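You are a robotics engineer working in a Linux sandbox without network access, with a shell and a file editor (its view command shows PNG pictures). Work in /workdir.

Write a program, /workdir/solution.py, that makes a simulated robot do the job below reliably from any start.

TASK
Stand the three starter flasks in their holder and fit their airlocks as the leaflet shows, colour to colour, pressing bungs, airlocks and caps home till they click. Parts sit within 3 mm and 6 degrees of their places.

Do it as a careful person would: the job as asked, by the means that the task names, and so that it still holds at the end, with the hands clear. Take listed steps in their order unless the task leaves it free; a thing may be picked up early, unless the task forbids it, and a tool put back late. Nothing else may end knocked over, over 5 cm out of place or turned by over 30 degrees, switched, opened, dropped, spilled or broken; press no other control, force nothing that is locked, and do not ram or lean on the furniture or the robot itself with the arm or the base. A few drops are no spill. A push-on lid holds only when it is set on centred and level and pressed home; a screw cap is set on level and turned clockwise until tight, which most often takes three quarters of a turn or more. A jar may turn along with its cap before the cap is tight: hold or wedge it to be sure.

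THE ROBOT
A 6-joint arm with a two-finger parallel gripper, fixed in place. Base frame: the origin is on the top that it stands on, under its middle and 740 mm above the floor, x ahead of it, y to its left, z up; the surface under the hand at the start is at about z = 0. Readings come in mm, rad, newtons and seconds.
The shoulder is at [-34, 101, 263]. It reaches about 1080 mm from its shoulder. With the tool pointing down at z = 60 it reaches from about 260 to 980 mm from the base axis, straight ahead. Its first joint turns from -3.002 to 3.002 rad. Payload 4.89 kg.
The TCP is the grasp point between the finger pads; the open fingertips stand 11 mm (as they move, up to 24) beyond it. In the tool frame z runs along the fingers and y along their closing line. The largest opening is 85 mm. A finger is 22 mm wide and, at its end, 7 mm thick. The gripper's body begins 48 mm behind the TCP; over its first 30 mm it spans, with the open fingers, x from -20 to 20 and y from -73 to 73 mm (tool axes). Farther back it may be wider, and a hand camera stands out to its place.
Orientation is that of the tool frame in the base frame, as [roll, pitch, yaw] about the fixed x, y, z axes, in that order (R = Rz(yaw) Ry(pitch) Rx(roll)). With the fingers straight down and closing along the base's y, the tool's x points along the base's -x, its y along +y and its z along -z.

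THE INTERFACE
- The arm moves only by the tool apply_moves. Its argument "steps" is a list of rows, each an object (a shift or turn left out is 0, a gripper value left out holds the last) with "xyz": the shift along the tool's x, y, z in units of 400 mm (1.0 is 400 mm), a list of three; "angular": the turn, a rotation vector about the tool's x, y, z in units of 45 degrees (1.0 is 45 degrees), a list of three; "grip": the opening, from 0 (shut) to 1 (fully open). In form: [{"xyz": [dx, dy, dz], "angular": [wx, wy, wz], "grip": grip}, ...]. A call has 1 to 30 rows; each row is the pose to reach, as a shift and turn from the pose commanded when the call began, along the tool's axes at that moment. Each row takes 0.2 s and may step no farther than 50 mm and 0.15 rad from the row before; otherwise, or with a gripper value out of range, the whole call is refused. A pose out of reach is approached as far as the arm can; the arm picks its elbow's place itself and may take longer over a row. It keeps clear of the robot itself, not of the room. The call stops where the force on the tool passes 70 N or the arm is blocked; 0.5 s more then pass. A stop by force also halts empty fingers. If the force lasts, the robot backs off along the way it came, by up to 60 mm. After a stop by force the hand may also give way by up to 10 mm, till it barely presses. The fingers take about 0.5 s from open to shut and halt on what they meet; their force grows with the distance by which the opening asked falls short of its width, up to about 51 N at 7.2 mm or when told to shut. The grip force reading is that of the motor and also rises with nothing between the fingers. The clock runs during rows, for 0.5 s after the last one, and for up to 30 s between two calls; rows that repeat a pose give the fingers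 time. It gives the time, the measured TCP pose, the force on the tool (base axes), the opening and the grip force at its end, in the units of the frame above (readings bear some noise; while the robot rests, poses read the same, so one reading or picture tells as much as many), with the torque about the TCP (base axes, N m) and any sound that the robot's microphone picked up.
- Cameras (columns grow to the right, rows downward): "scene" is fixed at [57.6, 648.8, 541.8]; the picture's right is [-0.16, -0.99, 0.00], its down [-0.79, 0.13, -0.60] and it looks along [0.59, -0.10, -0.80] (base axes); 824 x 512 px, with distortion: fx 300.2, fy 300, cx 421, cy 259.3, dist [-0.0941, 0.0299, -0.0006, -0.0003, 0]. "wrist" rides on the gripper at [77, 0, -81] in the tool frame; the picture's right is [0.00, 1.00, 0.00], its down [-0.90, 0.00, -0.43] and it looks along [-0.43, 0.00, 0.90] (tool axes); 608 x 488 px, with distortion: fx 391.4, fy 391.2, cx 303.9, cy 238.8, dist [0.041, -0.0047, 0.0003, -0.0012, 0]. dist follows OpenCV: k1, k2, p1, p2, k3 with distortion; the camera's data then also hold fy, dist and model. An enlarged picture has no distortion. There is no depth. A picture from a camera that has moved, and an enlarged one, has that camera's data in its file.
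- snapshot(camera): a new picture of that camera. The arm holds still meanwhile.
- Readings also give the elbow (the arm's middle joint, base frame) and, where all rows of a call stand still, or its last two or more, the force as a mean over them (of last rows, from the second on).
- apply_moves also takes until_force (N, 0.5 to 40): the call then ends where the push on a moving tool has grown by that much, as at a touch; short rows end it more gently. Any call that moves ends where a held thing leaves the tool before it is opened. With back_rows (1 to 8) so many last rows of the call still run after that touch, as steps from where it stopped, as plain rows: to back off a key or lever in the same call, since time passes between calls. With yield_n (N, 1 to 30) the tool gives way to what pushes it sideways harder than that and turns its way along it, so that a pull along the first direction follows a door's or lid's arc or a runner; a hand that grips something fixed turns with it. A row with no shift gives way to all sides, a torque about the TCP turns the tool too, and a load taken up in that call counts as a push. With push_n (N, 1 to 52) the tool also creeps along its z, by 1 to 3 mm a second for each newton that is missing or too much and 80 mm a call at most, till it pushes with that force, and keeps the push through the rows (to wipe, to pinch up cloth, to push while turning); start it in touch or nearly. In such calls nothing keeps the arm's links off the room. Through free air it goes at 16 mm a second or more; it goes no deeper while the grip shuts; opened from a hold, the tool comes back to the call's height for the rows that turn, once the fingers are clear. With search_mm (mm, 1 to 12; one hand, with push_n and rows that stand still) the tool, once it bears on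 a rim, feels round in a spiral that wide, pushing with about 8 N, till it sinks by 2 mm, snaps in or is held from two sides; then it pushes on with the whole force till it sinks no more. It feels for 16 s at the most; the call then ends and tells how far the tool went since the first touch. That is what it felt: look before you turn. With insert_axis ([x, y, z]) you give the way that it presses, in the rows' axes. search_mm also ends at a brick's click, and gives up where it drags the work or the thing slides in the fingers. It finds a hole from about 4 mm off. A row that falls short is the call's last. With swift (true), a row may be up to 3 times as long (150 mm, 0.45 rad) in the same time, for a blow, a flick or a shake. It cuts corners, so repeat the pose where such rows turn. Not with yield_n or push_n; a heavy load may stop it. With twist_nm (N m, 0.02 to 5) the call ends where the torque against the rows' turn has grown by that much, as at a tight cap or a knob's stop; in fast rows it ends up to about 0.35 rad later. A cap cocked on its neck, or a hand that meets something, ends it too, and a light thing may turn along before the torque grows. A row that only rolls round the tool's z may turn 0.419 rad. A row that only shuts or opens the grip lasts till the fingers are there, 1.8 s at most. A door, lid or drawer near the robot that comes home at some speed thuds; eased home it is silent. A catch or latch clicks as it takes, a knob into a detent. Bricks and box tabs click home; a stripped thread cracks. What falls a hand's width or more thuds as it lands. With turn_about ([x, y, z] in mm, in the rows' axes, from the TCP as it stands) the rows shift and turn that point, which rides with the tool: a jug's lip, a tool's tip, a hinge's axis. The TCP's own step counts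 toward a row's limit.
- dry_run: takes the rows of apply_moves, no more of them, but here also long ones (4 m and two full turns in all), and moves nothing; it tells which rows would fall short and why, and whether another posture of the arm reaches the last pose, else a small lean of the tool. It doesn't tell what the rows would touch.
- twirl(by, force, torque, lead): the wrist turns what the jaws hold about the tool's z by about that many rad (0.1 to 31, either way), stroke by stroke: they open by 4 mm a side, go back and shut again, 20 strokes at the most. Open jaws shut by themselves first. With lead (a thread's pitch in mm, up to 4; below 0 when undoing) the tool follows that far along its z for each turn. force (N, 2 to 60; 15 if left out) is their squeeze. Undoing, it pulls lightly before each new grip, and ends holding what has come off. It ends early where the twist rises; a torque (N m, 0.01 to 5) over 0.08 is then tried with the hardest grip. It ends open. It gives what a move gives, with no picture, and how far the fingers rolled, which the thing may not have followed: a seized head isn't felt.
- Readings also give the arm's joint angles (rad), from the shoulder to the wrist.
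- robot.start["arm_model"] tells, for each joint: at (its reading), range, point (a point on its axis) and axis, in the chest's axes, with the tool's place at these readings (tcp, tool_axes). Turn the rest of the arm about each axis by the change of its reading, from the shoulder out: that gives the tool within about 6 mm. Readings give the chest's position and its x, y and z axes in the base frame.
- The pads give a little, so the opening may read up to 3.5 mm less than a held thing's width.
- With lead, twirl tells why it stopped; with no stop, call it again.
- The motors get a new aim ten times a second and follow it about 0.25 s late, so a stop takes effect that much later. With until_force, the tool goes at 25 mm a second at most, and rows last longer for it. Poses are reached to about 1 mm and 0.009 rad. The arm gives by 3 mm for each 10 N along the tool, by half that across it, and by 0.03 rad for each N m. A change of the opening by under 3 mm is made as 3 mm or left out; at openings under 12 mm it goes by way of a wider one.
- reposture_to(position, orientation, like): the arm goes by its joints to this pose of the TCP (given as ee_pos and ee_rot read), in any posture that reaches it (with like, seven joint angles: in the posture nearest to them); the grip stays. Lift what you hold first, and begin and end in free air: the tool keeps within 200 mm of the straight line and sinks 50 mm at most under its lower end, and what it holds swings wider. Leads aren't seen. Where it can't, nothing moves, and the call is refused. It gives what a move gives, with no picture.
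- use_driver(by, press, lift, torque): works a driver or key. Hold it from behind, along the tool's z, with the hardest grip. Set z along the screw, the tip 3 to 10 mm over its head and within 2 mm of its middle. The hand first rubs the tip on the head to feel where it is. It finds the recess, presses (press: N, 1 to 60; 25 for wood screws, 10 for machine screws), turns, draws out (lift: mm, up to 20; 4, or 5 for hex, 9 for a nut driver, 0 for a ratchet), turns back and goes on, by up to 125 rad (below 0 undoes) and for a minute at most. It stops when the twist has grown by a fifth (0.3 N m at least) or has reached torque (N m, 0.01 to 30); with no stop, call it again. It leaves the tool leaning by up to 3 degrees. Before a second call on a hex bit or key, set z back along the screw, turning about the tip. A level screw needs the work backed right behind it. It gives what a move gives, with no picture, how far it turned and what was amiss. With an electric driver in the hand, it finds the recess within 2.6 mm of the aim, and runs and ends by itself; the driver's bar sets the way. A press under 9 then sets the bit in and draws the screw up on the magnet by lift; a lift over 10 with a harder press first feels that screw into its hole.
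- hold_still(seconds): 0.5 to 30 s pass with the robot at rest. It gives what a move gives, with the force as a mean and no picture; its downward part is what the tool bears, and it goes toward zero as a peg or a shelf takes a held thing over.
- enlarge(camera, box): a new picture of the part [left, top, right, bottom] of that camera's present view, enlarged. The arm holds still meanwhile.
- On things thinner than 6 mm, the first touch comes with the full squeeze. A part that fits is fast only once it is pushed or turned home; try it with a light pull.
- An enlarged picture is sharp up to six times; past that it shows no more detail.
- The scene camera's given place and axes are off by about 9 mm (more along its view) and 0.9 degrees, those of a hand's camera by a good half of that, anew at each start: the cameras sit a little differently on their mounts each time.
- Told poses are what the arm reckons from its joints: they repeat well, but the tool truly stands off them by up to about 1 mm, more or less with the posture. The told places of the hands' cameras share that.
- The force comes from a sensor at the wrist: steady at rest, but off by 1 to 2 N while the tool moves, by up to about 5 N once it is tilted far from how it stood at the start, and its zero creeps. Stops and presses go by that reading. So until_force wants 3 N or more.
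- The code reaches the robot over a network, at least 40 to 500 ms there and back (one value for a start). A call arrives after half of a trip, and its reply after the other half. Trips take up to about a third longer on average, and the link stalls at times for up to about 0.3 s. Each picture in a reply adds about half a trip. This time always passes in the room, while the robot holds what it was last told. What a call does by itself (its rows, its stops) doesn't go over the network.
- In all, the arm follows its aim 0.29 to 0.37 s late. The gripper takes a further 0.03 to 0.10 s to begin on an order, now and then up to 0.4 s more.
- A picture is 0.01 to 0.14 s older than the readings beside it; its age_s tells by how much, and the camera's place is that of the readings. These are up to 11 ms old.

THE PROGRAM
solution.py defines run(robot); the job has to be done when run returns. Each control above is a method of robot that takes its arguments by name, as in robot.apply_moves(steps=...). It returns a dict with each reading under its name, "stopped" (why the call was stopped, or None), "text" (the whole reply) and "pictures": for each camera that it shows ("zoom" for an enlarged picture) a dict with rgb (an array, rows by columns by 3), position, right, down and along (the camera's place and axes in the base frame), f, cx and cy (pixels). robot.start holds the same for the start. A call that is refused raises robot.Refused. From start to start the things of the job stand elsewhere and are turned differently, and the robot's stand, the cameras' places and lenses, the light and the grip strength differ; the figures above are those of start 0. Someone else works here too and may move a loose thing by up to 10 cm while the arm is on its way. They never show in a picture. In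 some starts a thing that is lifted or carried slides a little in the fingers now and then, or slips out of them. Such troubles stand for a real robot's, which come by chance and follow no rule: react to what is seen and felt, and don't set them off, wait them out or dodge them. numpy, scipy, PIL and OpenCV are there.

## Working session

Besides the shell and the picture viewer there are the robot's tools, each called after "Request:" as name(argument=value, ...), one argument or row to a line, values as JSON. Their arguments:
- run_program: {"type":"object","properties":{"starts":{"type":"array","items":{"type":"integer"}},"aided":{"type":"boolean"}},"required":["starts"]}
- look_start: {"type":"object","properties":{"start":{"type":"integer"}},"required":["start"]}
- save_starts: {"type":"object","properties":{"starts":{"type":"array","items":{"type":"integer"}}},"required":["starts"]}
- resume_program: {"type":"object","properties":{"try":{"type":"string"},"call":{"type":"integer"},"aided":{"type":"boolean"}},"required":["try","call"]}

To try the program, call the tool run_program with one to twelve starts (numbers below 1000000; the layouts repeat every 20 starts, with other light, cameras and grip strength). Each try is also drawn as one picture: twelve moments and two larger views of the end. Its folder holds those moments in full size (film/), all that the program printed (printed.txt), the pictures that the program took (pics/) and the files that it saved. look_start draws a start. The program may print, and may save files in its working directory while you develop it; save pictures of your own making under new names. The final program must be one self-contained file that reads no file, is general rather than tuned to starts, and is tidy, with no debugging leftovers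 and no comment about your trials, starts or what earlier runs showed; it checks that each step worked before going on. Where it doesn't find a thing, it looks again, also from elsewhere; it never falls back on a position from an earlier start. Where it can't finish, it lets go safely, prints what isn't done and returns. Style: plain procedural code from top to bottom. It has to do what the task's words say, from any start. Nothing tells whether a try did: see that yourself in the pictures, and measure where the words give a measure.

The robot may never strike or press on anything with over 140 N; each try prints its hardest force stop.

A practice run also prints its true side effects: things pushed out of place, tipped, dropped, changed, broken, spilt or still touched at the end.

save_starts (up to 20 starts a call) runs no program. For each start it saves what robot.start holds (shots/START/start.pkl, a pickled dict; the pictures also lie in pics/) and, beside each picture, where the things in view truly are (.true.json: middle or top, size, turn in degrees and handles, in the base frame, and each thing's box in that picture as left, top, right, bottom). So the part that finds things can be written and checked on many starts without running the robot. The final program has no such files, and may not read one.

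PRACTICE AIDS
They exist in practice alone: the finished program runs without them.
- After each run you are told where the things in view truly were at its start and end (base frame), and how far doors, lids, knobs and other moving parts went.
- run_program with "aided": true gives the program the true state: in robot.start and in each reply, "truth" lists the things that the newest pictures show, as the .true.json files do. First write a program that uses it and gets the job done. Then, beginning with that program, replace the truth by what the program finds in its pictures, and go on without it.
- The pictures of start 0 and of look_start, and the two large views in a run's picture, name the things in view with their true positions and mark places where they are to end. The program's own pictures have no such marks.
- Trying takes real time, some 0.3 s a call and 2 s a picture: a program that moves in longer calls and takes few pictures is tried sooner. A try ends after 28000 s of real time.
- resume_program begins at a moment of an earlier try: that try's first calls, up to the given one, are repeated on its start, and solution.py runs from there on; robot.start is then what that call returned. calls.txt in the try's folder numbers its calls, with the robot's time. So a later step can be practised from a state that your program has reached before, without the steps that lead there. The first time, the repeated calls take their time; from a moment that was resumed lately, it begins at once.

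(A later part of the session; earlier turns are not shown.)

Request:
run_program(
  starts=[60,62,63,64,66,67,69,71,72,74,76,77],
  aided=true,
)

```text
start 60: the program ran to its end; ended at 580 s after 314 calls; force stops 0; side effects: none; picture: runs/061_start60/film.png
truly, at the start (base frame, mm): red taped flask middle [358.0, 443.0, 70.0], turned -66.0 degrees; white airlock bell middle [355.0, 734.0, 21.0], turned -94.0 degrees; yellow taped flask middle [48.0, 234.0, 70.0], turned -85.0 degrees; white airlock bell middle [190.0, 725.0, 21.0], turned 113.0 degrees; blue taped flask middle [355.0, 239.0, 70.0], turned -109.0 degrees; white airlock bell middle [253.0, 834.0, 21.0], turned 175.0 degrees; red bung middle [307.0, 884.0, 16.0], turned -151.0 degrees; red banded airlock middle [29.0, 585.0, 17.0], turned -156.0 degrees; red dust cap middle [117.0, 710.0, 6.0], turned 88.0 degrees; yellow bung middle [126.0, 875.0, 16.0], turned -176.0 degrees; yellow banded airlock middle [68.0, 433.0, 17.0], turned -171.0 degrees; yellow dust cap middle [182.0, 780.0, 6.0], turned -75.0 degrees; blue bung middle [91.0, 615.0, 16.0], turned -131.0 degrees; blue banded airlock middle [197.0, 611.0, 25.0], turned -57.0 degrees; blue dust cap middle [193.0, 851.0, 6.0], turned 75.0 degrees; airlock leaflet middle [-128.0, 454.0, 133.0], turned 93.0 degrees
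truly, at the end (base frame, mm): red taped flask middle [193.0, 381.0, 76.0], turned -50.0 degrees; white airlock bell middle [194.0, 598.0, 185.0], turned -82.0 degrees; yellow taped flask middle [191.0, 493.0, 78.0], turned -31.0 degrees; white airlock bell middle [195.0, 381.0, 185.0], turned 107.0 degrees; blue taped flask middle [193.0, 598.0, 76.0], turned -56.0 degrees; white airlock bell middle [185.0, 501.0, 187.0], turned 159.0 degrees; red bung middle [193.0, 381.0, 142.0], turned -54.0 degrees; red banded airlock middle [193.0, 381.0, 177.0], turned 22.0 degrees; red dust cap middle [193.0, 381.0, 221.0], turned 63.0 degrees; yellow bung middle [187.0, 497.0, 144.0], turned 168.0 degrees; yellow banded airlock middle [185.0, 499.0, 179.0], turned -19.0 degrees; yellow dust cap middle [182.0, 501.0, 223.0], turned -122.0 degrees; blue bung middle [193.0, 598.0, 142.0], turned -135.0 degrees; blue banded airlock middle [193.0, 598.0, 177.0], turned -63.0 degrees; blue dust cap middle [193.0, 598.0, 221.0], turned 67.0 degrees
END red tilt 0 [6.0, 146.0] centre in holder [-2.2  1.  76. ] est [-1.  -0.7 76.2]
END yellow tilt 4 [5.0, 152.0] centre in holder [ 1.8  3.1 78. ] est [ 3.3  2.3 78. ]
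END blue tilt 0 [6.0, 146.0] centre in holder [-1.2  1.1 76. ] est [ 0.3 -0.1 75.9]
cpu 56
All three flasks stand in the holder with their airlocks fitted.

start 62: the program ran to its end; ended at 488 s after 282 calls; force stops 0; side effects: none; picture: runs/061_start62/film.png
truly, at the start (base frame, mm): red taped flask middle [479.0, -273.0, 70.0], turned -174.0 degrees; white airlock bell middle [843.0, -72.0, 21.0], turned -59.0 degrees; yellow taped flask middle [281.0, -335.0, 70.0], turned 48.0 degrees; white airlock bell middle [486.0, 51.0, 21.0], turned 51.0 degrees; blue taped flask middle [125.0, -193.0, 71.0], turned 178.0 degrees; white airlock bell middle [743.0, -227.0, 21.0], turned 36.0 degrees; red bung middle [576.0, -8.0, 16.0], turned -129.0 degrees; red banded airlock middle [725.0, -70.0, 17.0], turned 72.0 degrees; red dust cap middle [812.0, -300.0, 6.0], turned 62.0 degrees; yellow bung middle [723.0, -140.0, 16.0], turned -32.0 degrees; yellow banded airlock middle [363.0, -172.0, 35.0], turned 76.0 degrees; yellow dust cap middle [723.0, 105.0, 6.0], turned -17.0 degrees; blue bung middle [612.0, -312.0, 16.0], turned -106.0 degrees; blue banded airlock middle [476.0, -24.0, 17.0], turned -6.0 degrees; blue dust cap middle [828.0, -217.0, 6.0], turned -151.0 degrees
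truly, at the end (base frame, mm): red taped flask middle [331.0, -144.0, 76.0], turned -69.0 degrees; white airlock bell middle [450.0, -135.0, 187.0], turned -74.0 degrees; yellow taped flask middle [443.0, -141.0, 78.0], turned 81.0 degrees; white airlock bell middle [329.0, -143.0, 185.0], turned -45.0 degrees; blue taped flask middle [125.0, -193.0, 71.0], turned 178.0 degrees; white airlock bell middle [743.0, -227.0, 21.0], turned 36.0 degrees; red bung middle [331.0, -144.0, 142.0], turned 85.0 degrees; red banded airlock middle [331.0, -144.0, 177.0], turned -49.0 degrees; red dust cap middle [331.0, -144.0, 221.0], turned 106.0 degrees; yellow bung middle [447.0, -137.0, 144.0], turned -46.0 degrees; yellow banded airlock middle [449.0, -135.0, 179.0], turned -50.0 degrees; yellow dust cap middle [451.0, -133.0, 223.0], turned -48.0 degrees; blue bung middle [612.0, -312.0, 16.0], turned -106.0 degrees; blue banded airlock middle [476.0, -24.0, 17.0], turned -6.0 degrees; blue dust cap middle [828.0, -217.0, 6.0], turned -151.0 degrees
blue flask: it was not found
blue flask: there is no room to take it
blue flask: there is no room to take it
blue flask: there is no room to take it
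END red tilt 0 [6.0, 146.0] centre in holder [-0.6 -0.5 76. ] est [-1.4 -1.9 76.3]
END yellow tilt 4 [4.0, 153.0] centre in holder [ 3.4  2.5 78. ] est [ 3.1  1.4 78.8]
END blue tilt 0 [1.0, 141.0] centre in holder [-422.6  -49.6   71. ] est [-280.   375.3   31.1]
cpu 67
Not done: blue flask, blue bung, blue airlock, blue bell, blue cap

start 63: the program ran to its end; ended at 542 s after 304 calls; force stops 0; side effects: none; picture: runs/061_start63/film.png
truly, at the start (base frame, mm): red taped flask middle [322.0, 475.0, 70.0], turned -90.0 degrees; white airlock bell middle [324.0, 753.0, 21.0], turned 43.0 degrees; yellow taped flask middle [42.0, 406.0, 70.0], turned 128.0 degrees; white airlock bell middle [95.0, 698.0, 21.0], turned 109.0 degrees; blue taped flask middle [75.0, 220.0, 70.0], turned -52.0 degrees; white airlock bell middle [342.0, 707.0, 21.0], turned -31.0 degrees; red bung middle [134.0, 807.0, 16.0], turned -111.0 degrees; red banded airlock middle [-160.0, 856.0, 17.0], turned 125.0 degrees; red dust cap middle [84.0, 532.0, 6.0], turned 19.0 degrees; yellow bung middle [237.0, 810.0, 16.0], turned 20.0 degrees; yellow banded airlock middle [-12.0, 569.0, 17.0], turned 172.0 degrees; yellow dust cap middle [368.0, 625.0, 6.0], turned 26.0 degrees; blue bung middle [149.0, 720.0, 16.0], turned -104.0 degrees; blue banded airlock middle [193.0, 609.0, 25.0], turned -94.0 degrees; blue dust cap middle [110.0, 879.0, 6.0], turned 166.0 degrees; airlock stand middle [28.0, 795.0, 18.0], turned 90.0 degrees
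truly, at the end (base frame, mm): red taped flask middle [193.0, 382.0, 76.0], turned -92.0 degrees; white airlock bell middle [193.0, 599.0, 185.0], turned 36.0 degrees; yellow taped flask middle [191.0, 493.0, 78.0], turned 126.0 degrees; white airlock bell middle [193.0, 384.0, 185.0], turned 88.0 degrees; blue taped flask middle [193.0, 598.0, 76.0], turned 11.0 degrees; white airlock bell middle [184.0, 501.0, 187.0], turned -29.0 degrees; red bung middle [193.0, 382.0, 142.0], turned -135.0 degrees; red banded airlock middle [193.0, 382.0, 177.0], turned 37.0 degrees; red dust cap middle [193.0, 382.0, 221.0], turned -12.0 degrees; yellow bung middle [187.0, 497.0, 144.0], turned 14.0 degrees; yellow banded airlock middle [186.0, 499.0, 179.0], turned -31.0 degrees; yellow dust cap middle [183.0, 502.0, 223.0], turned 34.0 degrees; blue bung middle [193.0, 598.0, 142.0], turned -113.0 degrees; blue banded airlock middle [193.0, 598.0, 177.0], turned -16.0 degrees; blue dust cap middle [193.0, 598.0, 221.0], turned -135.0 degrees
END red tilt 0 [6.0, 146.0] centre in holder [-0.4 -0.1 76. ] est [ 0.  -0.4 75.7]
END yellow tilt 4 [5.0, 152.0] centre in holder [ 2.6  2.  78. ] est [ 3.2  1.6 78.3]
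END blue tilt 0 [6.0, 146.0] centre in holder [-0.4  0.2 76. ] est [-0.2 -0.1 76.1]
cpu 53
All three flasks stand in the holder with their airlocks fitted.

start 64: the program ran to its end; ended at 552 s after 352 calls; force stops 0; side effects: none; picture: runs/061_start64/film.png
truly, at the start (base frame, mm): red taped flask middle [1006.0, -309.0, 70.0], turned -111.0 degrees; white airlock bell middle [372.0, -313.0, 21.0], turned -36.0 degrees; yellow taped flask middle [838.0, -378.0, 70.0], turned -21.0 degrees; white airlock bell middle [405.0, -500.0, 21.0], turned 10.0 degrees; blue taped flask middle [1009.0, -155.0, 70.0], turned -78.0 degrees; white airlock bell middle [573.0, -280.0, 21.0], turned -109.0 degrees; red bung middle [526.0, -82.0, 16.0], turned 104.0 degrees; red banded airlock middle [471.0, -206.0, 17.0], turned 95.0 degrees; red dust cap middle [479.0, -286.0, 6.0], turned 59.0 degrees; yellow bung middle [733.0, -380.0, 16.0], turned -132.0 degrees; yellow banded airlock middle [659.0, -248.0, 25.0], turned -127.0 degrees; yellow dust cap middle [635.0, -88.0, 6.0], turned 29.0 degrees; blue bung middle [724.0, -70.0, 16.0], turned -85.0 degrees; blue banded airlock middle [448.0, -367.0, 17.0], turned -107.0 degrees; blue dust cap middle [391.0, -573.0, 6.0], turned 86.0 degrees; airlock stand middle [455.0, -422.0, 18.0], turned -180.0 degrees
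truly, at the end (base frame, mm): red taped flask middle [868.0, -255.0, 76.0], turned -173.0 degrees; white airlock bell middle [651.0, -256.0, 185.0], turned 12.0 degrees; yellow taped flask middle [757.0, -259.0, 78.0], turned -9.0 degrees; white airlock bell middle [867.0, -255.0, 185.0], turned 144.0 degrees; blue taped flask middle [652.0, -257.0, 76.0], turned 167.0 degrees; white airlock bell middle [749.0, -267.0, 187.0], turned -136.0 degrees; red bung middle [868.0, -255.0, 142.0], turned 105.0 degrees; red banded airlock middle [868.0, -255.0, 177.0], turned 122.0 degrees; red dust cap middle [868.0, -255.0, 221.0], turned 78.0 degrees; yellow bung middle [753.0, -263.0, 144.0], turned -127.0 degrees; yellow banded airlock middle [751.0, -264.0, 179.0], turned 150.0 degrees; yellow dust cap middle [748.0, -267.0, 223.0], turned 13.0 degrees; blue bung middle [652.0, -257.0, 142.0], turned -101.0 degrees; blue banded airlock middle [652.0, -257.0, 177.0], turned -79.0 degrees; blue dust cap middle [652.0, -257.0, 221.0], turned 122.0 degrees
yellow bung: the fingers did not take it
bell: the arm was stopped on its way (stopped in row 7: the held thing left the tool; the commanded pose is now the measured one)
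END red tilt 0 [6.0, 146.0] centre in holder [-0.6 -1.4 76. ] est [ 0.1 -2.6 75.3]
END yellow tilt 4 [4.0, 153.0] centre in holder [ 2.4  2.6 78. ] est [ 3.   1.2 78.6]
END blue tilt 0 [6.0, 146.0] centre in holder [-0.6  0.6 76. ] est [-0.  -0.7 75.9]
cpu 56
All three flasks stand in the holder with their airlocks fitted.

start 66: the program ran to its end; ended at 594 s after 368 calls; force stops 0; side effects: none; picture: runs/061_start66/film.png
truly, at the start (base frame, mm): red taped flask middle [333.0, 206.0, 70.0], turned 11.0 degrees; white airlock bell middle [-22.0, 423.0, 21.0], turned -48.0 degrees; yellow taped flask middle [24.0, 334.0, 70.0], turned 62.0 degrees; white airlock bell middle [192.0, 873.0, 21.0], turned 149.0 degrees; blue taped flask middle [287.0, 358.0, 70.0], turned -100.0 degrees; white airlock bell middle [35.0, 720.0, 21.0], turned 130.0 degrees; red bung middle [204.0, 798.0, 16.0], turned -149.0 degrees; red banded airlock middle [125.0, 655.0, 26.0], turned -53.0 degrees; red dust cap middle [293.0, 503.0, 6.0], turned -152.0 degrees; yellow bung middle [327.0, 653.0, 16.0], turned 158.0 degrees; yellow banded airlock middle [30.0, 650.0, 17.0], turned 78.0 degrees; yellow dust cap middle [7.0, 558.0, 6.0], turned 113.0 degrees; blue bung middle [90.0, 796.0, 16.0], turned 156.0 degrees; blue banded airlock middle [-49.0, 657.0, 17.0], turned -154.0 degrees; blue dust cap middle [-98.0, 870.0, 6.0], turned 167.0 degrees
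truly, at the end (base frame, mm): red taped flask middle [143.0, 432.0, 76.0], turned 66.0 degrees; white airlock bell middle [144.0, 433.0, 185.0], turned -68.0 degrees; yellow taped flask middle [141.0, 543.0, 78.0], turned 104.0 degrees; white airlock bell middle [144.0, 650.0, 185.0], turned 135.0 degrees; blue taped flask middle [143.0, 648.0, 76.0], turned 9.0 degrees; white airlock bell middle [135.0, 552.0, 187.0], turned 129.0 degrees; red bung middle [143.0, 432.0, 142.0], turned -158.0 degrees; red banded airlock middle [143.0, 432.0, 177.0], turned 21.0 degrees; red dust cap middle [143.0, 432.0, 221.0], turned -136.0 degrees; yellow bung middle [138.0, 547.0, 144.0], turned 179.0 degrees; yellow banded airlock middle [136.0, 549.0, 179.0], turned -127.0 degrees; yellow dust cap middle [134.0, 552.0, 223.0], turned 98.0 degrees; blue bung middle [143.0, 648.0, 142.0], turned 151.0 degrees; blue banded airlock middle [143.0, 648.0, 177.0], turned -19.0 degrees; blue dust cap middle [143.0, 648.0, 221.0], turned 144.0 degrees
blue flask: the arm was stopped on its way (stopped in row 6: the held thing left the tool; the commanded pose is now the measured one)
END red tilt 0 [6.0, 146.0] centre in holder [-0.7  0.1 76. ] est [-0.2 -0.4 76.1]
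END yellow tilt 4 [4.0, 153.0] centre in holder [ 2.3  2.2 78. ] est [ 3.   1.2 78.5]
END blue tilt 0 [6.0, 146.0] centre in holder [-0.7  0.3 76. ] est [ 0.3  0.1 76.1]
cpu 69
All three flasks stand in the holder with their airlocks fitted.

start 67: the program ran to its end; ended at 469 s after 287 calls; force stops 0; side effects: none; picture: runs/061_start67/film.png
truly, at the start (base frame, mm): red taped flask middle [281.0, 426.0, 70.0], turned 117.0 degrees; white airlock bell middle [317.0, 689.0, 21.0], turned -64.0 degrees; yellow taped flask middle [107.0, 292.0, 70.0], turned 91.0 degrees; white airlock bell middle [211.0, 817.0, 21.0], turned -80.0 degrees; blue taped flask middle [-5.0, 458.0, 70.0], turned 36.0 degrees; white airlock bell middle [-199.0, 721.0, 21.0], turned 72.0 degrees; red bung middle [230.0, 573.0, 17.0], turned -34.0 degrees; red banded airlock middle [292.0, 773.0, 17.0], turned 173.0 degrees; red dust cap middle [-3.0, 696.0, 6.0], turned 165.0 degrees; yellow bung middle [25.0, 980.0, 16.0], turned -142.0 degrees; yellow banded airlock middle [-118.0, 904.0, 17.0], turned 152.0 degrees; yellow dust cap middle [109.0, 761.0, 6.0], turned -109.0 degrees; blue bung middle [95.0, 886.0, 16.0], turned 71.0 degrees; blue banded airlock middle [18.0, 599.0, 17.0], turned -93.0 degrees; blue dust cap middle [116.0, 964.0, 6.0], turned -55.0 degrees
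truly, at the end (base frame, mm): red taped flask middle [144.0, 432.0, 76.0], turned 140.0 degrees; white airlock bell middle [144.0, 647.0, 185.0], turned -51.0 degrees; yellow taped flask middle [141.0, 543.0, 79.0], turned 38.0 degrees; white airlock bell middle [144.0, 431.0, 185.0], turned -82.0 degrees; blue taped flask middle [142.0, 648.0, 76.0], turned 32.0 degrees; white airlock bell middle [135.0, 550.0, 187.0], turned 26.0 degrees; red bung middle [144.0, 432.0, 142.0], turned -4.0 degrees; red banded airlock middle [144.0, 432.0, 177.0], turned -27.0 degrees; red dust cap middle [144.0, 432.0, 221.0], turned 120.0 degrees; yellow bung middle [138.0, 547.0, 144.0], turned -79.0 degrees; yellow banded airlock middle [136.0, 549.0, 179.0], turned 15.0 degrees; yellow dust cap middle [133.0, 552.0, 223.0], turned -124.0 degrees; blue bung middle [142.0, 648.0, 142.0], turned 62.0 degrees; blue banded airlock middle [142.0, 648.0, 177.0], turned 164.0 degrees; blue dust cap middle [142.0, 648.0, 221.0], turned 35.0 degrees
END red tilt 0 [6.0, 146.0] centre in holder [ 0.2 -0.5 76. ] est [-0.3 -1.  75.7]
END yellow tilt 5 [5.0, 152.0] centre in holder [ 3.2  2.6 79. ] est [ 3.5  1.6 78.6]
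END blue tilt 0 [6.0, 146.0] centre in holder [ 0.2  1.6 76. ] est [-0.1  0.5 75.6]
cpu 50
All three flasks stand in the holder with their airlocks fitted.

start 69: the program ran to its end; ended at 599 s after 349 calls; force stops 0; side effects: none; picture: runs/061_start69/film.png
truly, at the start (base frame, mm): red taped flask middle [904.0, -85.0, 70.0], turned -175.0 degrees; white airlock bell middle [525.0, -476.0, 21.0], turned -167.0 degrees; yellow taped flask middle [1037.0, -117.0, 70.0], turned 100.0 degrees; white airlock bell middle [748.0, -169.0, 21.0], turned -38.0 degrees; blue taped flask middle [1069.0, -354.0, 70.0], turned -149.0 degrees; white airlock bell middle [501.0, -253.0, 21.0], turned -67.0 degrees; red bung middle [653.0, -303.0, 16.0], turned 33.0 degrees; red banded airlock middle [484.0, -562.0, 17.0], turned -3.0 degrees; red dust cap middle [665.0, -598.0, 6.0], turned -126.0 degrees; yellow bung middle [699.0, -95.0, 16.0], turned 103.0 degrees; yellow banded airlock middle [717.0, -383.0, 17.0], turned -153.0 degrees; yellow dust cap middle [847.0, -357.0, 6.0], turned 3.0 degrees; blue bung middle [552.0, -53.0, 16.0], turned -100.0 degrees; blue banded airlock middle [924.0, -418.0, 17.0], turned 167.0 degrees; blue dust cap middle [555.0, -344.0, 6.0], turned 172.0 degrees; grain hopper middle [315.0, -322.0, 50.0], turned -90.0 degrees
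truly, at the end (base frame, mm): red taped flask middle [968.0, -257.0, 76.0], turned -48.0 degrees; white airlock bell middle [969.0, -257.0, 185.0], turned 147.0 degrees; yellow taped flask middle [856.0, -259.0, 78.0], turned 14.0 degrees; white airlock bell middle [753.0, -257.0, 185.0], turned -25.0 degrees; blue taped flask middle [752.0, -257.0, 76.0], turned -29.0 degrees; white airlock bell middle [849.0, -265.0, 187.0], turned -49.0 degrees; red bung middle [968.0, -257.0, 142.0], turned -60.0 degrees; red banded airlock middle [968.0, -257.0, 177.0], turned 103.0 degrees; red dust cap middle [968.0, -257.0, 221.0], turned -74.0 degrees; yellow bung middle [852.0, -262.0, 144.0], turned 91.0 degrees; yellow banded airlock middle [850.0, -264.0, 179.0], turned 114.0 degrees; yellow dust cap middle [848.0, -266.0, 223.0], turned 5.0 degrees; blue bung middle [752.0, -257.0, 142.0], turned -108.0 degrees; blue banded airlock middle [752.0, -257.0, 177.0], turned 129.0 degrees; blue dust cap middle [752.0, -257.0, 221.0], turned -172.0 degrees
blue flask: it did not go in
blue flask: it did not go in
blue flask: it did not go in
blue flask: it slipped from the fingers
yellow cap: the fingers did not take it
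END red tilt 0 [6.0, 146.0] centre in holder [ 0.6 -0.1 76. ] est [-0.2 -0.6 75.3]
END yellow tilt 4 [4.0, 153.0] centre in holder [ 4.6  2.  78. ] est [ 3.7  1.5 77.9]
END blue tilt 0 [6.0, 146.0] centre in holder [ 0.6  0.1 76. ] est [ 0.1 -0.2 75.5]
cpu 67
All three flasks stand in the holder with their airlocks fitted.

start 71: the program ran to its end; ended at 543 s after 327 calls; force stops 0; side effects: none; picture: runs/061_start71/film.png
truly, at the start (base frame, mm): red taped flask middle [346.0, 290.0, 70.0], turned 133.0 degrees; white airlock bell middle [424.0, 857.0, 21.0], turned -48.0 degrees; yellow taped flask middle [209.0, 281.0, 70.0], turned -107.0 degrees; white airlock bell middle [358.0, 523.0, 21.0], turned 24.0 degrees; blue taped flask middle [91.0, 414.0, 70.0], turned -64.0 degrees; white airlock bell middle [147.0, 758.0, 21.0], turned 144.0 degrees; red bung middle [275.0, 769.0, 16.0], turned 56.0 degrees; red banded airlock middle [299.0, 847.0, 17.0], turned 89.0 degrees; red dust cap middle [491.0, 767.0, 6.0], turned -154.0 degrees; yellow bung middle [128.0, 697.0, 16.0], turned -120.0 degrees; yellow banded airlock middle [242.0, 538.0, 26.0], turned -23.0 degrees; yellow dust cap middle [194.0, 846.0, 6.0], turned -81.0 degrees; blue bung middle [263.0, 942.0, 16.0], turned 147.0 degrees; blue banded airlock middle [167.0, 626.0, 24.0], turned 104.0 degrees; blue dust cap middle [407.0, 655.0, 6.0], turned -141.0 degrees; airlock leaflet middle [-86.0, 542.0, 133.0], turned 88.0 degrees
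truly, at the end (base frame, mm): red taped flask middle [243.0, 432.0, 76.0], turned 163.0 degrees; white airlock bell middle [235.0, 550.0, 187.0], turned 26.0 degrees; yellow taped flask middle [241.0, 543.0, 78.0], turned -9.0 degrees; white airlock bell middle [241.0, 649.0, 185.0], turned 44.0 degrees; blue taped flask middle [243.0, 648.0, 76.0], turned -81.0 degrees; white airlock bell middle [242.0, 432.0, 185.0], turned 124.0 degrees; red bung middle [243.0, 432.0, 142.0], turned 38.0 degrees; red banded airlock middle [243.0, 432.0, 177.0], turned 32.0 degrees; red dust cap middle [243.0, 432.0, 221.0], turned -152.0 degrees; yellow bung middle [238.0, 547.0, 144.0], turned -130.0 degrees; yellow banded airlock middle [236.0, 549.0, 179.0], turned -155.0 degrees; yellow dust cap middle [234.0, 552.0, 223.0], turned -95.0 degrees; blue bung middle [243.0, 648.0, 142.0], turned -134.0 degrees; blue banded airlock middle [243.0, 648.0, 177.0], turned -15.0 degrees; blue dust cap middle [243.0, 648.0, 221.0], turned -135.0 degrees
END red tilt 0 [6.0, 146.0] centre in holder [ 0.4 -0.4 76. ] est [-1.3 -0.4 76.1]
END yellow tilt 4 [4.0, 153.0] centre in holder [ 3.4  1.9 78. ] est [ 2.2  1.2 79.1]
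END blue tilt 0 [6.0, 146.0] centre in holder [ 0.4  0.2 76. ] est [-1.9  0.2 76. ]
cpu 57
All three flasks stand in the holder with their airlocks fitted.

start 72: the program ran to its end; ended at 471 s after 290 calls; force stops 0; side effects: none; picture: runs/061_start72/film.png
truly, at the start (base frame, mm): red taped flask middle [379.0, -129.0, 70.0], turned -18.0 degrees; white airlock bell middle [247.0, -755.0, 21.0], turned 67.0 degrees; yellow taped flask middle [390.0, -364.0, 70.0], turned -9.0 degrees; white airlock bell middle [556.0, -692.0, 21.0], turned 112.0 degrees; blue taped flask middle [109.0, -275.0, 70.0], turned 77.0 degrees; white airlock bell middle [361.0, -470.0, 21.0], turned 0.0 degrees; red bung middle [501.0, -645.0, 16.0], turned 103.0 degrees; red banded airlock middle [215.0, -704.0, 17.0], turned -89.0 degrees; red dust cap middle [374.0, -264.0, 6.0], turned -159.0 degrees; yellow bung middle [218.0, -599.0, 16.0], turned -172.0 degrees; yellow banded airlock middle [415.0, -496.0, 17.0], turned -34.0 degrees; yellow dust cap middle [298.0, -605.0, 6.0], turned -103.0 degrees; blue bung middle [94.0, -720.0, 16.0], turned 92.0 degrees; blue banded airlock middle [328.0, -710.0, 17.0], turned -108.0 degrees; blue dust cap middle [113.0, -420.0, 6.0], turned 2.0 degrees
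truly, at the end (base frame, mm): red taped flask middle [255.0, -230.0, 76.0], turned 10.0 degrees; white airlock bell middle [258.0, -447.0, 185.0], turned 45.0 degrees; yellow taped flask middle [259.0, -343.0, 78.0], turned -31.0 degrees; white airlock bell middle [265.0, -351.0, 187.0], turned 96.0 degrees; blue taped flask middle [258.0, -448.0, 76.0], turned 122.0 degrees; white airlock bell middle [254.0, -230.0, 185.0], turned -1.0 degrees; red bung middle [255.0, -230.0, 142.0], turned 89.0 degrees; red banded airlock middle [255.0, -230.0, 177.0], turned -24.0 degrees; red dust cap middle [255.0, -230.0, 221.0], turned -174.0 degrees; yellow bung middle [263.0, -347.0, 144.0], turned -164.0 degrees; yellow banded airlock middle [265.0, -349.0, 179.0], turned -155.0 degrees; yellow dust cap middle [267.0, -351.0, 223.0], turned -125.0 degrees; blue bung middle [258.0, -448.0, 142.0], turned 105.0 degrees; blue banded airlock middle [258.0, -448.0, 177.0], turned -105.0 degrees; blue dust cap middle [258.0, -448.0, 221.0], turned 24.0 degrees
END red tilt 0 [6.0, 146.0] centre in holder [-2.4 -3.4 76. ] est [-2.7 -2.7 76.4]
END yellow tilt 4 [5.0, 152.0] centre in holder [ 2.6  0.6 78. ] est [ 2.6  1.6 78.5]
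END blue tilt 0 [6.0, 146.0] centre in holder [-0.4 -0.4 76. ] est [-0.7  0.2 75.9]
cpu 48
All three flasks stand in the holder with their airlocks fitted.

start 74: the program ran to its end; ended at 503 s after 300 calls; force stops 0; side effects: none; picture: runs/061_start74/film.png
truly, at the start (base frame, mm): red taped flask middle [280.0, 293.0, 70.0], turned -144.0 degrees; white airlock bell middle [39.0, 632.0, 21.0], turned -114.0 degrees; yellow taped flask middle [10.0, 472.0, 70.0], turned 58.0 degrees; white airlock bell middle [17.0, 562.0, 21.0], turned -154.0 degrees; blue taped flask middle [126.0, 236.0, 70.0], turned 70.0 degrees; white airlock bell middle [279.0, 775.0, 21.0], turned -34.0 degrees; red bung middle [75.0, 934.0, 16.0], turned -167.0 degrees; red banded airlock middle [164.0, 646.0, 25.0], turned -125.0 degrees; red dust cap middle [111.0, 787.0, 6.0], turned 4.0 degrees; yellow bung middle [191.0, 808.0, 16.0], turned -64.0 degrees; yellow banded airlock middle [324.0, 659.0, 17.0], turned 38.0 degrees; yellow dust cap middle [-148.0, 853.0, 6.0], turned 8.0 degrees; blue bung middle [163.0, 914.0, 16.0], turned -62.0 degrees; blue banded airlock middle [32.0, 766.0, 17.0], turned -172.0 degrees; blue dust cap middle [375.0, 812.0, 6.0], turned -44.0 degrees
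truly, at the end (base frame, mm): red taped flask middle [144.0, 432.0, 76.0], turned -109.0 degrees; white airlock bell middle [133.0, 551.0, 187.0], turned -117.0 degrees; yellow taped flask middle [141.0, 543.0, 78.0], turned 59.0 degrees; white airlock bell middle [145.0, 433.0, 185.0], turned -167.0 degrees; blue taped flask middle [143.0, 648.0, 76.0], turned -11.0 degrees; white airlock bell middle [143.0, 649.0, 185.0], turned -24.0 degrees; red bung middle [144.0, 432.0, 142.0], turned -84.0 degrees; red banded airlock middle [144.0, 432.0, 177.0], turned -85.0 degrees; red dust cap middle [144.0, 432.0, 221.0], turned -17.0 degrees; yellow bung middle [137.0, 547.0, 144.0], turned -62.0 degrees; yellow banded airlock middle [135.0, 549.0, 179.0], turned -14.0 degrees; yellow dust cap middle [133.0, 551.0, 223.0], turned -15.0 degrees; blue bung middle [143.0, 648.0, 142.0], turned 13.0 degrees; blue banded airlock middle [143.0, 648.0, 177.0], turned -40.0 degrees; blue dust cap middle [143.0, 648.0, 221.0], turned -36.0 degrees
END red tilt 0 [6.0, 146.0] centre in holder [-0.2 -0.3 76. ] est [-0.8 -1.9 76.1]
END yellow tilt 4 [5.0, 152.0] centre in holder [ 2.7  2.9 78. ] est [ 2.4  1.4 78.4]
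END blue tilt 0 [6.0, 146.0] centre in holder [-0.3  1.1 76. ] est [-0.5 -0.4 76.3]
cpu 51
All three flasks stand in the holder with their airlocks fitted.

start 76: the program ran to its end; ended at 478 s after 292 calls; force stops 0; side effects: none; picture: runs/061_start76/film.png
truly, at the start (base frame, mm): red taped flask middle [373.0, 252.0, 70.0], turned -106.0 degrees; white airlock bell middle [109.0, 917.0, 21.0], turned 95.0 degrees; yellow taped flask middle [49.0, 553.0, 70.0], turned 83.0 degrees; white airlock bell middle [16.0, 692.0, 21.0], turned -10.0 degrees; blue taped flask middle [52.0, 396.0, 70.0], turned -71.0 degrees; white airlock bell middle [262.0, 860.0, 21.0], turned -73.0 degrees; red bung middle [71.0, 651.0, 16.0], turned 25.0 degrees; red banded airlock middle [114.0, 837.0, 17.0], turned -87.0 degrees; red dust cap middle [310.0, 620.0, 6.0], turned 147.0 degrees; yellow bung middle [132.0, 778.0, 16.0], turned -10.0 degrees; yellow banded airlock middle [70.0, 718.0, 17.0], turned 92.0 degrees; yellow dust cap middle [297.0, 743.0, 6.0], turned -147.0 degrees; blue bung middle [410.0, 943.0, 16.0], turned -180.0 degrees; blue banded airlock middle [237.0, 807.0, 17.0], turned 125.0 degrees; blue dust cap middle [103.0, 874.0, 6.0], turned -86.0 degrees; airlock leaflet middle [-144.0, 508.0, 133.0], turned 92.0 degrees
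truly, at the end (base frame, mm): red taped flask middle [195.0, 433.0, 76.0], turned -60.0 degrees; white airlock bell middle [187.0, 550.0, 187.0], turned 119.0 degrees; yellow taped flask middle [191.0, 544.0, 78.0], turned 59.0 degrees; white airlock bell middle [196.0, 433.0, 185.0], turned -33.0 degrees; blue taped flask middle [193.0, 648.0, 76.0], turned -83.0 degrees; white airlock bell middle [192.0, 648.0, 185.0], turned -79.0 degrees; red bung middle [195.0, 433.0, 142.0], turned 1.0 degrees; red banded airlock middle [195.0, 433.0, 177.0], turned 107.0 degrees; red dust cap middle [195.0, 433.0, 221.0], turned 147.0 degrees; yellow bung middle [188.0, 548.0, 144.0], turned -18.0 degrees; yellow banded airlock middle [187.0, 550.0, 179.0], turned -3.0 degrees; yellow dust cap middle [185.0, 553.0, 223.0], turned -162.0 degrees; blue bung middle [193.0, 648.0, 142.0], turned -47.0 degrees; blue banded airlock middle [193.0, 648.0, 177.0], turned 162.0 degrees; blue dust cap middle [193.0, 648.0, 221.0], turned -105.0 degrees
END red tilt 0 [6.0, 146.0] centre in holder [ 1.5 -1.8 76. ] est [ 1.7 -1.8 76.1]
END yellow tilt 4 [5.0, 152.0] centre in holder [ 4.5  2.2 78. ] est [ 4.4  0.9 79. ]
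END blue tilt 0 [6.0, 146.0] centre in holder [ 0.5  0.3 76. ] est [ 1.  -0.2 75.9]
cpu 45
All three flasks stand in the holder with their airlocks fitted.

start 77: the program ran to its end; ended at 432 s after 274 calls; force stops 0; side effects: none; picture: runs/061_start77/film.png
truly, at the start (base frame, mm): red taped flask middle [-6.0, 394.0, 70.0], turned 9.0 degrees; white airlock bell middle [337.0, 773.0, 21.0], turned -2.0 degrees; yellow taped flask middle [129.0, 314.0, 70.0], turned 72.0 degrees; white airlock bell middle [174.0, 932.0, 21.0], turned -174.0 degrees; blue taped flask middle [-34.0, 225.0, 70.0], turned 94.0 degrees; white airlock bell middle [229.0, 754.0, 21.0], turned 131.0 degrees; red bung middle [169.0, 875.0, 16.0], turned 176.0 degrees; red banded airlock middle [58.0, 655.0, 17.0], turned 155.0 degrees; red dust cap middle [-22.0, 587.0, 6.0], turned -170.0 degrees; yellow bung middle [121.0, 803.0, 16.0], turned -29.0 degrees; yellow banded airlock middle [-41.0, 717.0, 17.0], turned 71.0 degrees; yellow dust cap middle [385.0, 655.0, 6.0], turned 56.0 degrees; blue bung middle [232.0, 452.0, 16.0], turned -45.0 degrees; blue banded airlock middle [-11.0, 496.0, 17.0], turned -22.0 degrees; blue dust cap middle [-200.0, 897.0, 6.0], turned 19.0 degrees; airlock leaflet middle [-191.0, 540.0, 133.0], turned 90.0 degrees
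truly, at the end (base frame, mm): red taped flask middle [144.0, 431.0, 76.0], turned 2.0 degrees; white airlock bell middle [143.0, 648.0, 185.0], turned 5.0 degrees; yellow taped flask middle [141.0, 543.0, 79.0], turned 150.0 degrees; white airlock bell middle [131.0, 551.0, 187.0], turned -132.0 degrees; blue taped flask middle [143.0, 648.0, 76.0], turned 10.0 degrees; white airlock bell middle [145.0, 431.0, 185.0], turned 117.0 degrees; red bung middle [144.0, 431.0, 142.0], turned 162.0 degrees; red banded airlock middle [144.0, 431.0, 177.0], turned 44.0 degrees; red dust cap middle [144.0, 431.0, 221.0], turned 168.0 degrees; yellow bung middle [137.0, 547.0, 144.0], turned -31.0 degrees; yellow banded airlock middle [135.0, 549.0, 179.0], turned 9.0 degrees; yellow dust cap middle [132.0, 551.0, 223.0], turned 74.0 degrees; blue bung middle [143.0, 648.0, 142.0], turned -68.0 degrees; blue banded airlock middle [143.0, 648.0, 177.0], turned 152.0 degrees; blue dust cap middle [143.0, 648.0, 221.0], turned 79.0 degrees
  LEANT 157 ['the forearm leant on something, up to 12 N']
  LEANT 158 ['the forearm leant on something, up to 19 N']
END red tilt 0 [6.0, 146.0] centre in holder [-0.5 -1.  76. ] est [-1.  -1.  76.2]
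END yellow tilt 5 [5.0, 152.0] centre in holder [ 3.5  2.  79. ] est [ 3.3  2.7 78.5]
END blue tilt 0 [6.0, 146.0] centre in holder [ 0.5  0.  76. ] est [ 0.3  0.3 75.4]
cpu 53
All three flasks stand in the holder with their airlocks fitted.
```

```bash
cd /workdir; awk '/== fit red flask/{f=1} f{print; n++} n>32{exit}' runs/061_start72/full.txt | cut -c1-210; grep -v '^    ' runs/061_start72/full.txt | grep -E 'red|survey' | cut -c1-260
```

```text
== fit red flask red call 60 t 116.4 cpu 31
  plan red flask: lean -15 lowest 113 cost 4+5 open 53 away [ -9.1 -15.7  67.6]
    61 t120.6 n10  p [ 369.9 -146.1  205. ] off [-0.3  0.3 -0.5] F [ 0.2 -0.7  0.2] T [0.08, 0.03, 0.04] w 52.8  
  look 62: moved 0 [red flask est [ 379.4 -128.6   70. ] tilt 0.0 err [ 0.4  0.4 -0. ] true tilt 0 z [0.0, 140.0]]
    63 t121.9 n2  p [ 374.  -138.7  172.1] off [-0.2  0.4 -0.3] F [ 0.5 -0.6  0.3] T [0.07, 0.08, 0.05] w 52.8  
    64 t124.3 n2 {'until_force': 8} p [ 377.6 -130.6  138.1] off [-0.8  0.3 -0.1] F [-0.1 -0.1  0.2] T [0.01, 0.0, 0.0] w 52.8  
    65 t125.7 n1  p [ 377.6 -130.7  138.3] off [-0.8  0.2  0.1] F [-0.5  0.   0.7] T [0.05, 0.06, 0.03] w 35.2  
    66 t127.0 n3  p [ 378.1 -130.2  183.6] off [-0.3  0.7 -0.6] F [ 0.4 -0.5 -3.2] T [0.06, 0.05, 0.02] w 35.2 h [ 379.  -127.6   45.3]  
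    67 t129.3 n6  p [ 256.7 -234.6  190.1] off [-1.1  0.1 -0.2] F [ 0.   0.  -3.4] T [0.02, 0.02, 0.02] w 35.2 h [ 257.1 -232.2   51.8]  
  load 68: shift [-0.1  0.1 -0.4] turn [-0.   0.1 -0. ] [red flask est [ 257.5 -231.7  121.6] tilt 0.2 err [ 0.5 -0.7 -0.4] true tilt 0 z [52.0, 192.0]]
    69 t130.6 n2  p [ 258.3 -234.   166.1] off [-0.3  1.   0.4] F [ 0.  -0.3 -3.1] T [0.04, 0.0, 0.02] w 35.2 h [ 258.9 -231.4   28.1]  
    70 t131.9 n2 {'until_force': 8} p [ 257.6 -234.8  154.4] off [-0.4  0.6 -0.1] F [ 0.3 -0.4 -2.8] T [0.04, 0.07, 0.03] w 35.2 h [ 258.2 -232.2   16.4]  
    71 t132.9 n1  p [ 258.  -234.7  160.3] off [-0.1  0.4  0.2] F [ 0.1 -0.4 -3.3] T [0.05, 0.02, 0.01] w 35.2 h [ 257.7 -231.8   22.3]  
    72 t136.1 n12  p [ 256.6 -235.   144.1] off [-1.   0.1  5. ] F [-1.8  3.4 13.5] T [0.25, -0.08, 0.03] w 35.2 h [ 257.  -232.3    6.1]  
    73 t139.0 n11  p [ 257.2 -235.5  143.9] off [-0.7 -0.4  4.8] F [-2.8  2.5 12.4] T [0.12, -0.09, 0.03] w 35.2 h [ 257.1 -233.     5.9]  
    74 t141.9 n11  p [ 257.2 -235.2  143.8] off [-1.  -0.2  4.7] F [-2.9  1.5 12.4] T [0.2, -0.02, 0.03] w 35.2 h [ 257.1 -232.8    5.8]  
    75 t144.9 n11  p [ 258.  -234.9  143.8] off [-0.5  0.1  4.7] F [-1.9  3.5 13.4] T [0.13, -0.09, -0.02] w 34.7 h [ 257.7 -232.5    5.8]  
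    76 t147.9 n11  p [ 257.5 -235.2  143.8] off [-0.8 -0.2  4.7] F [-1.   1.9 14.3] T [0.13, -0.16, 0.1] w 34.7 h [ 257.4 -232.8    5.8]  
  settled 76 height -0.17
    77 t148.8 n1  p [ 257.6 -235.   144.8] off [-0.4  0.4 -0.5] F [-0.1 -0.6 -3.1] T [0.08, 0.0, 0.0] w 34.7 h [ 257.2 -232.7    6.8]  
    78 t149.9 n1  p [ 257.6 -235.   144.9] off [-0.4  0.4 -0.4] F [ 0.2 -0.8 -0.4] T [0.12, 0.03, 0.01] w 53.1  
    79 t151.7 n5  p [ 255.1 -253.3  212.8] off [-0.6  0.  -0.2] F [-0.7 -0.7 -0.2] T [0.09, -0.08, -0.03] w 53.1  
  done NO CLICK [red flask est [ 257.2 -232.5   76.4] tilt 0.6 err [ 0.2 -0.5  0.4] true tilt 0 z [6.0, 146.0]]
  plan blue bung: lean -0 lowest 22 cost 0+0 open 56 away [ 0.  0. 70.]
== fit blue bung blue call 80 t 151.7 cpu 32
  plan blue bung: lean -0 lowest 22 cost 0+0 open 56 away [ 0.  0. 70.]
    81 t155.2 n12  p [  94.  -720.3  114.5] off [-0.5 -0.4  0. ] F [0.2 0.2 0.3] T [-0.04, 0.04, 0.02] w 56.3  
  look 82: moved 0 [blue bung est [  93.5 -719.7   16. ] tilt 0.0 err [-0.5  0.3 -0. ] true tilt 0 z [0.0, 32.0]]
    83 t156.5 n2  p [  93.4 -720.2   80.1] off [-0.7 -0.   0.1] F [-0.1  0.1  0.6] T [0.0, -0.01, 0.02] w 56.3  
    84 t158.7 n2 {'until_force': 8} p [  93.7 -719.7   44.7] off [-0.5 -0.   0.3] F [0.  0.  0.6] T [0.01, 0.0, 0.02] w 56.3  
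    85 t160.9 n1  p [  93.7 -719.9   45.4] off [-0.5 -0.2  1. ] F [ 0.  -0.5  2.6] T [-0.03, 0.07, 0.02] w 30.1  
    86 t162.3 n3  p [  93.9 -719.2   90.7] off [-0.3  0.5  0.3] F [ 0.2 -0.2  0.1] T [0.03, 0.04, 0.01] w 30.1 h [  93.7 -719.5   45.3]  
    87 t164.7 n8  p [ 259.7 -446.8  217.5] off [-0.1  0.8 -0.1] F [-0.1 -0.1 -0.2] T [0.02, -0.03, 0.01] w 30.1 h [ 259.7 -446.9  172.1]  
survey [ 258.4 -340.4   -0. ] [-6.2 -0.3  1.1] [-0.  -0.2  0.2] ['leaflet', 'stand'] lost []
  plan red flask: lean -15 lowest 113 cost 4+5 open 53 away [ -9.1 -15.7  67.6]
  plan red cap: lean -36 lowest 1.5 cost 9+7 open 59 away [ 38.  -15.7  56.6]
  plan red flask: lean -15 lowest 113 cost 4+5 open 53 away [ -9.1 -15.7  67.6]
  plan red cap: lean -36 lowest 1.5 cost 9+7 open 59 away [ 38.  -15.7  56.6]
  plan red cap: lean -36 lowest 1.5 cost 9+6 open 59 away [ 38.  -15.7  56.6]
  plan red flask: lean -15 lowest 113 cost 4+5 open 53 away [ -9.1 -15.7  67.6]
== fit red flask red call 60 t 116.4 cpu 31
  plan red flask: lean -15 lowest 113 cost 4+5 open 53 away [ -9.1 -15.7  67.6]
  look 62: moved 0 [red flask est [ 379.4 -128.6   70. ] tilt 0.0 err [ 0.4  0.4 -0. ] true tilt 0 z [0.0, 140.0]]
  load 68: shift [-0.1  0.1 -0.4] turn [-0.   0.1 -0. ] [red flask est [ 257.5 -231.7  121.6] tilt 0.2 err [ 0.5 -0.7 -0.4] true tilt 0 z [52.0, 192.0]]
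  done NO CLICK [red flask est [ 257.2 -232.5   76.4] tilt 0.6 err [ 0.2 -0.5  0.4] true tilt 0 z [6.0, 146.0]]
  plan red bung: lean -0 lowest 22 cost 0+0 open 56 away [-0.  0. 70.]
== fit red bung red call 117 t 201.4 cpu 34
  plan red bung: lean -0 lowest 22 cost 0+0 open 56 away [-0.  0. 70.]
  look 119: moved 0 [red bung est [ 501.8 -644.8   16. ] tilt 0.0 err [0.8 0.2 0. ] true tilt 0 z [0.0, 32.0]]
  load 125: shift [ 0.1 -0.1 -1.4] turn [-0.  -0.1 -0. ] [red bung est [ 255.6 -233.2  189.2] tilt 0.8 err [-0.4 -0.2  0.2] true tilt 1 z [172.0, 205.0]] [red flask est [ 257.2 -232.3   76.4] tilt 0.5 err [ 0.2 -0.3  0.4] true tilt 0 z [6.0, 146.0]]
  done clicked [red bung est [ 255.  -229.9  142.4] tilt 0.6 err [0.  0.1 0.4] true tilt 0 z [126.0, 158.0]]
  plan red airlock: lean -60 lowest 52 cost 0+4 open 51.5 away [-35.    0.6  60.6]
== fit red airlock red call 169 t 288.9 cpu 40
  plan red airlock: lean -60 lowest 52 cost 0+4 open 51.5 away [-35.    0.6  60.6]
  look 171: moved 0 [red airlock est [ 215.1 -704.6   17. ] tilt 90.0 err [ 0.1 -0.6  0. ] true tilt 90 z [0.0, 34.0]]
  load 177: shift [-0.2 -0.  -1. ] turn [-0.   0.1 -0. ] [red airlock est [ 255.2 -230.8  224.8] tilt 0.4 err [ 1.2 -0.8 -0.2] true tilt 0 z [178.0, 272.0]] [red bung est [ 255.9 -230.5  142.4] tilt 0.4 err [ 0.9 -0.5  0.4] true tilt 0 z [126.0, 158.0]]
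  done clicked [red airlock est [ 256.1 -230.7  177.3] tilt 0.1 err [ 1.1 -0.7  0.3] true tilt 0 z [130.0, 224.0]]
== fit bell red call 215 t 363.8 cpu 43
  load 223: shift [-0.5 -0.  -0.9] turn [-0. -0. -0.] [bell est [ 256.6 -230.   261.4] tilt 0.5 err [0.6 1.  0.4] true tilt 0 z [240.0, 282.0]] [red airlock est [ 255.7 -229.4  177.3] tilt 0.2 err [0.7 0.6 0.3] true tilt 0 z [130.0, 224.0]]
  plan red cap: lean -36 lowest 1.5 cost 9+8 open 59 away [38.  15.7 56.6]
== fit red cap red call 270 t 440.2 cpu 47
  plan red cap: lean -36 lowest 1.5 cost 9+8 open 59 away [38.  15.7 56.6]
  look 273: moved 0 [red cap est [ 375.1 -263.7    6. ] tilt 0.0 err [ 1.1  0.3 -0. ] true tilt 0 z [0.0, 12.0]]
  load 279: shift [ 0.9 -0.   0.7] turn [-0.  0. -0.] [red cap est [ 254.6 -228.9  267.7] tilt 0.1 err [ 0.6  0.1 -0.3] true tilt 0 z [262.0, 274.0]] [red airlock est [ 255.3 -229.5  177.4] tilt 0.2 err [0.3 0.5 0.4] true tilt 0 z [130.0, 224.0]]
  done clicked [red cap est [ 255.6 -230.   221.4] tilt 0.0 err [0.6 0.  0.4] true tilt 0 z [215.0, 227.0]]
END red tilt 0 [6.0, 146.0] centre in holder [-2.4 -3.4 76. ] est [-2.7 -2.7 76.4]
```

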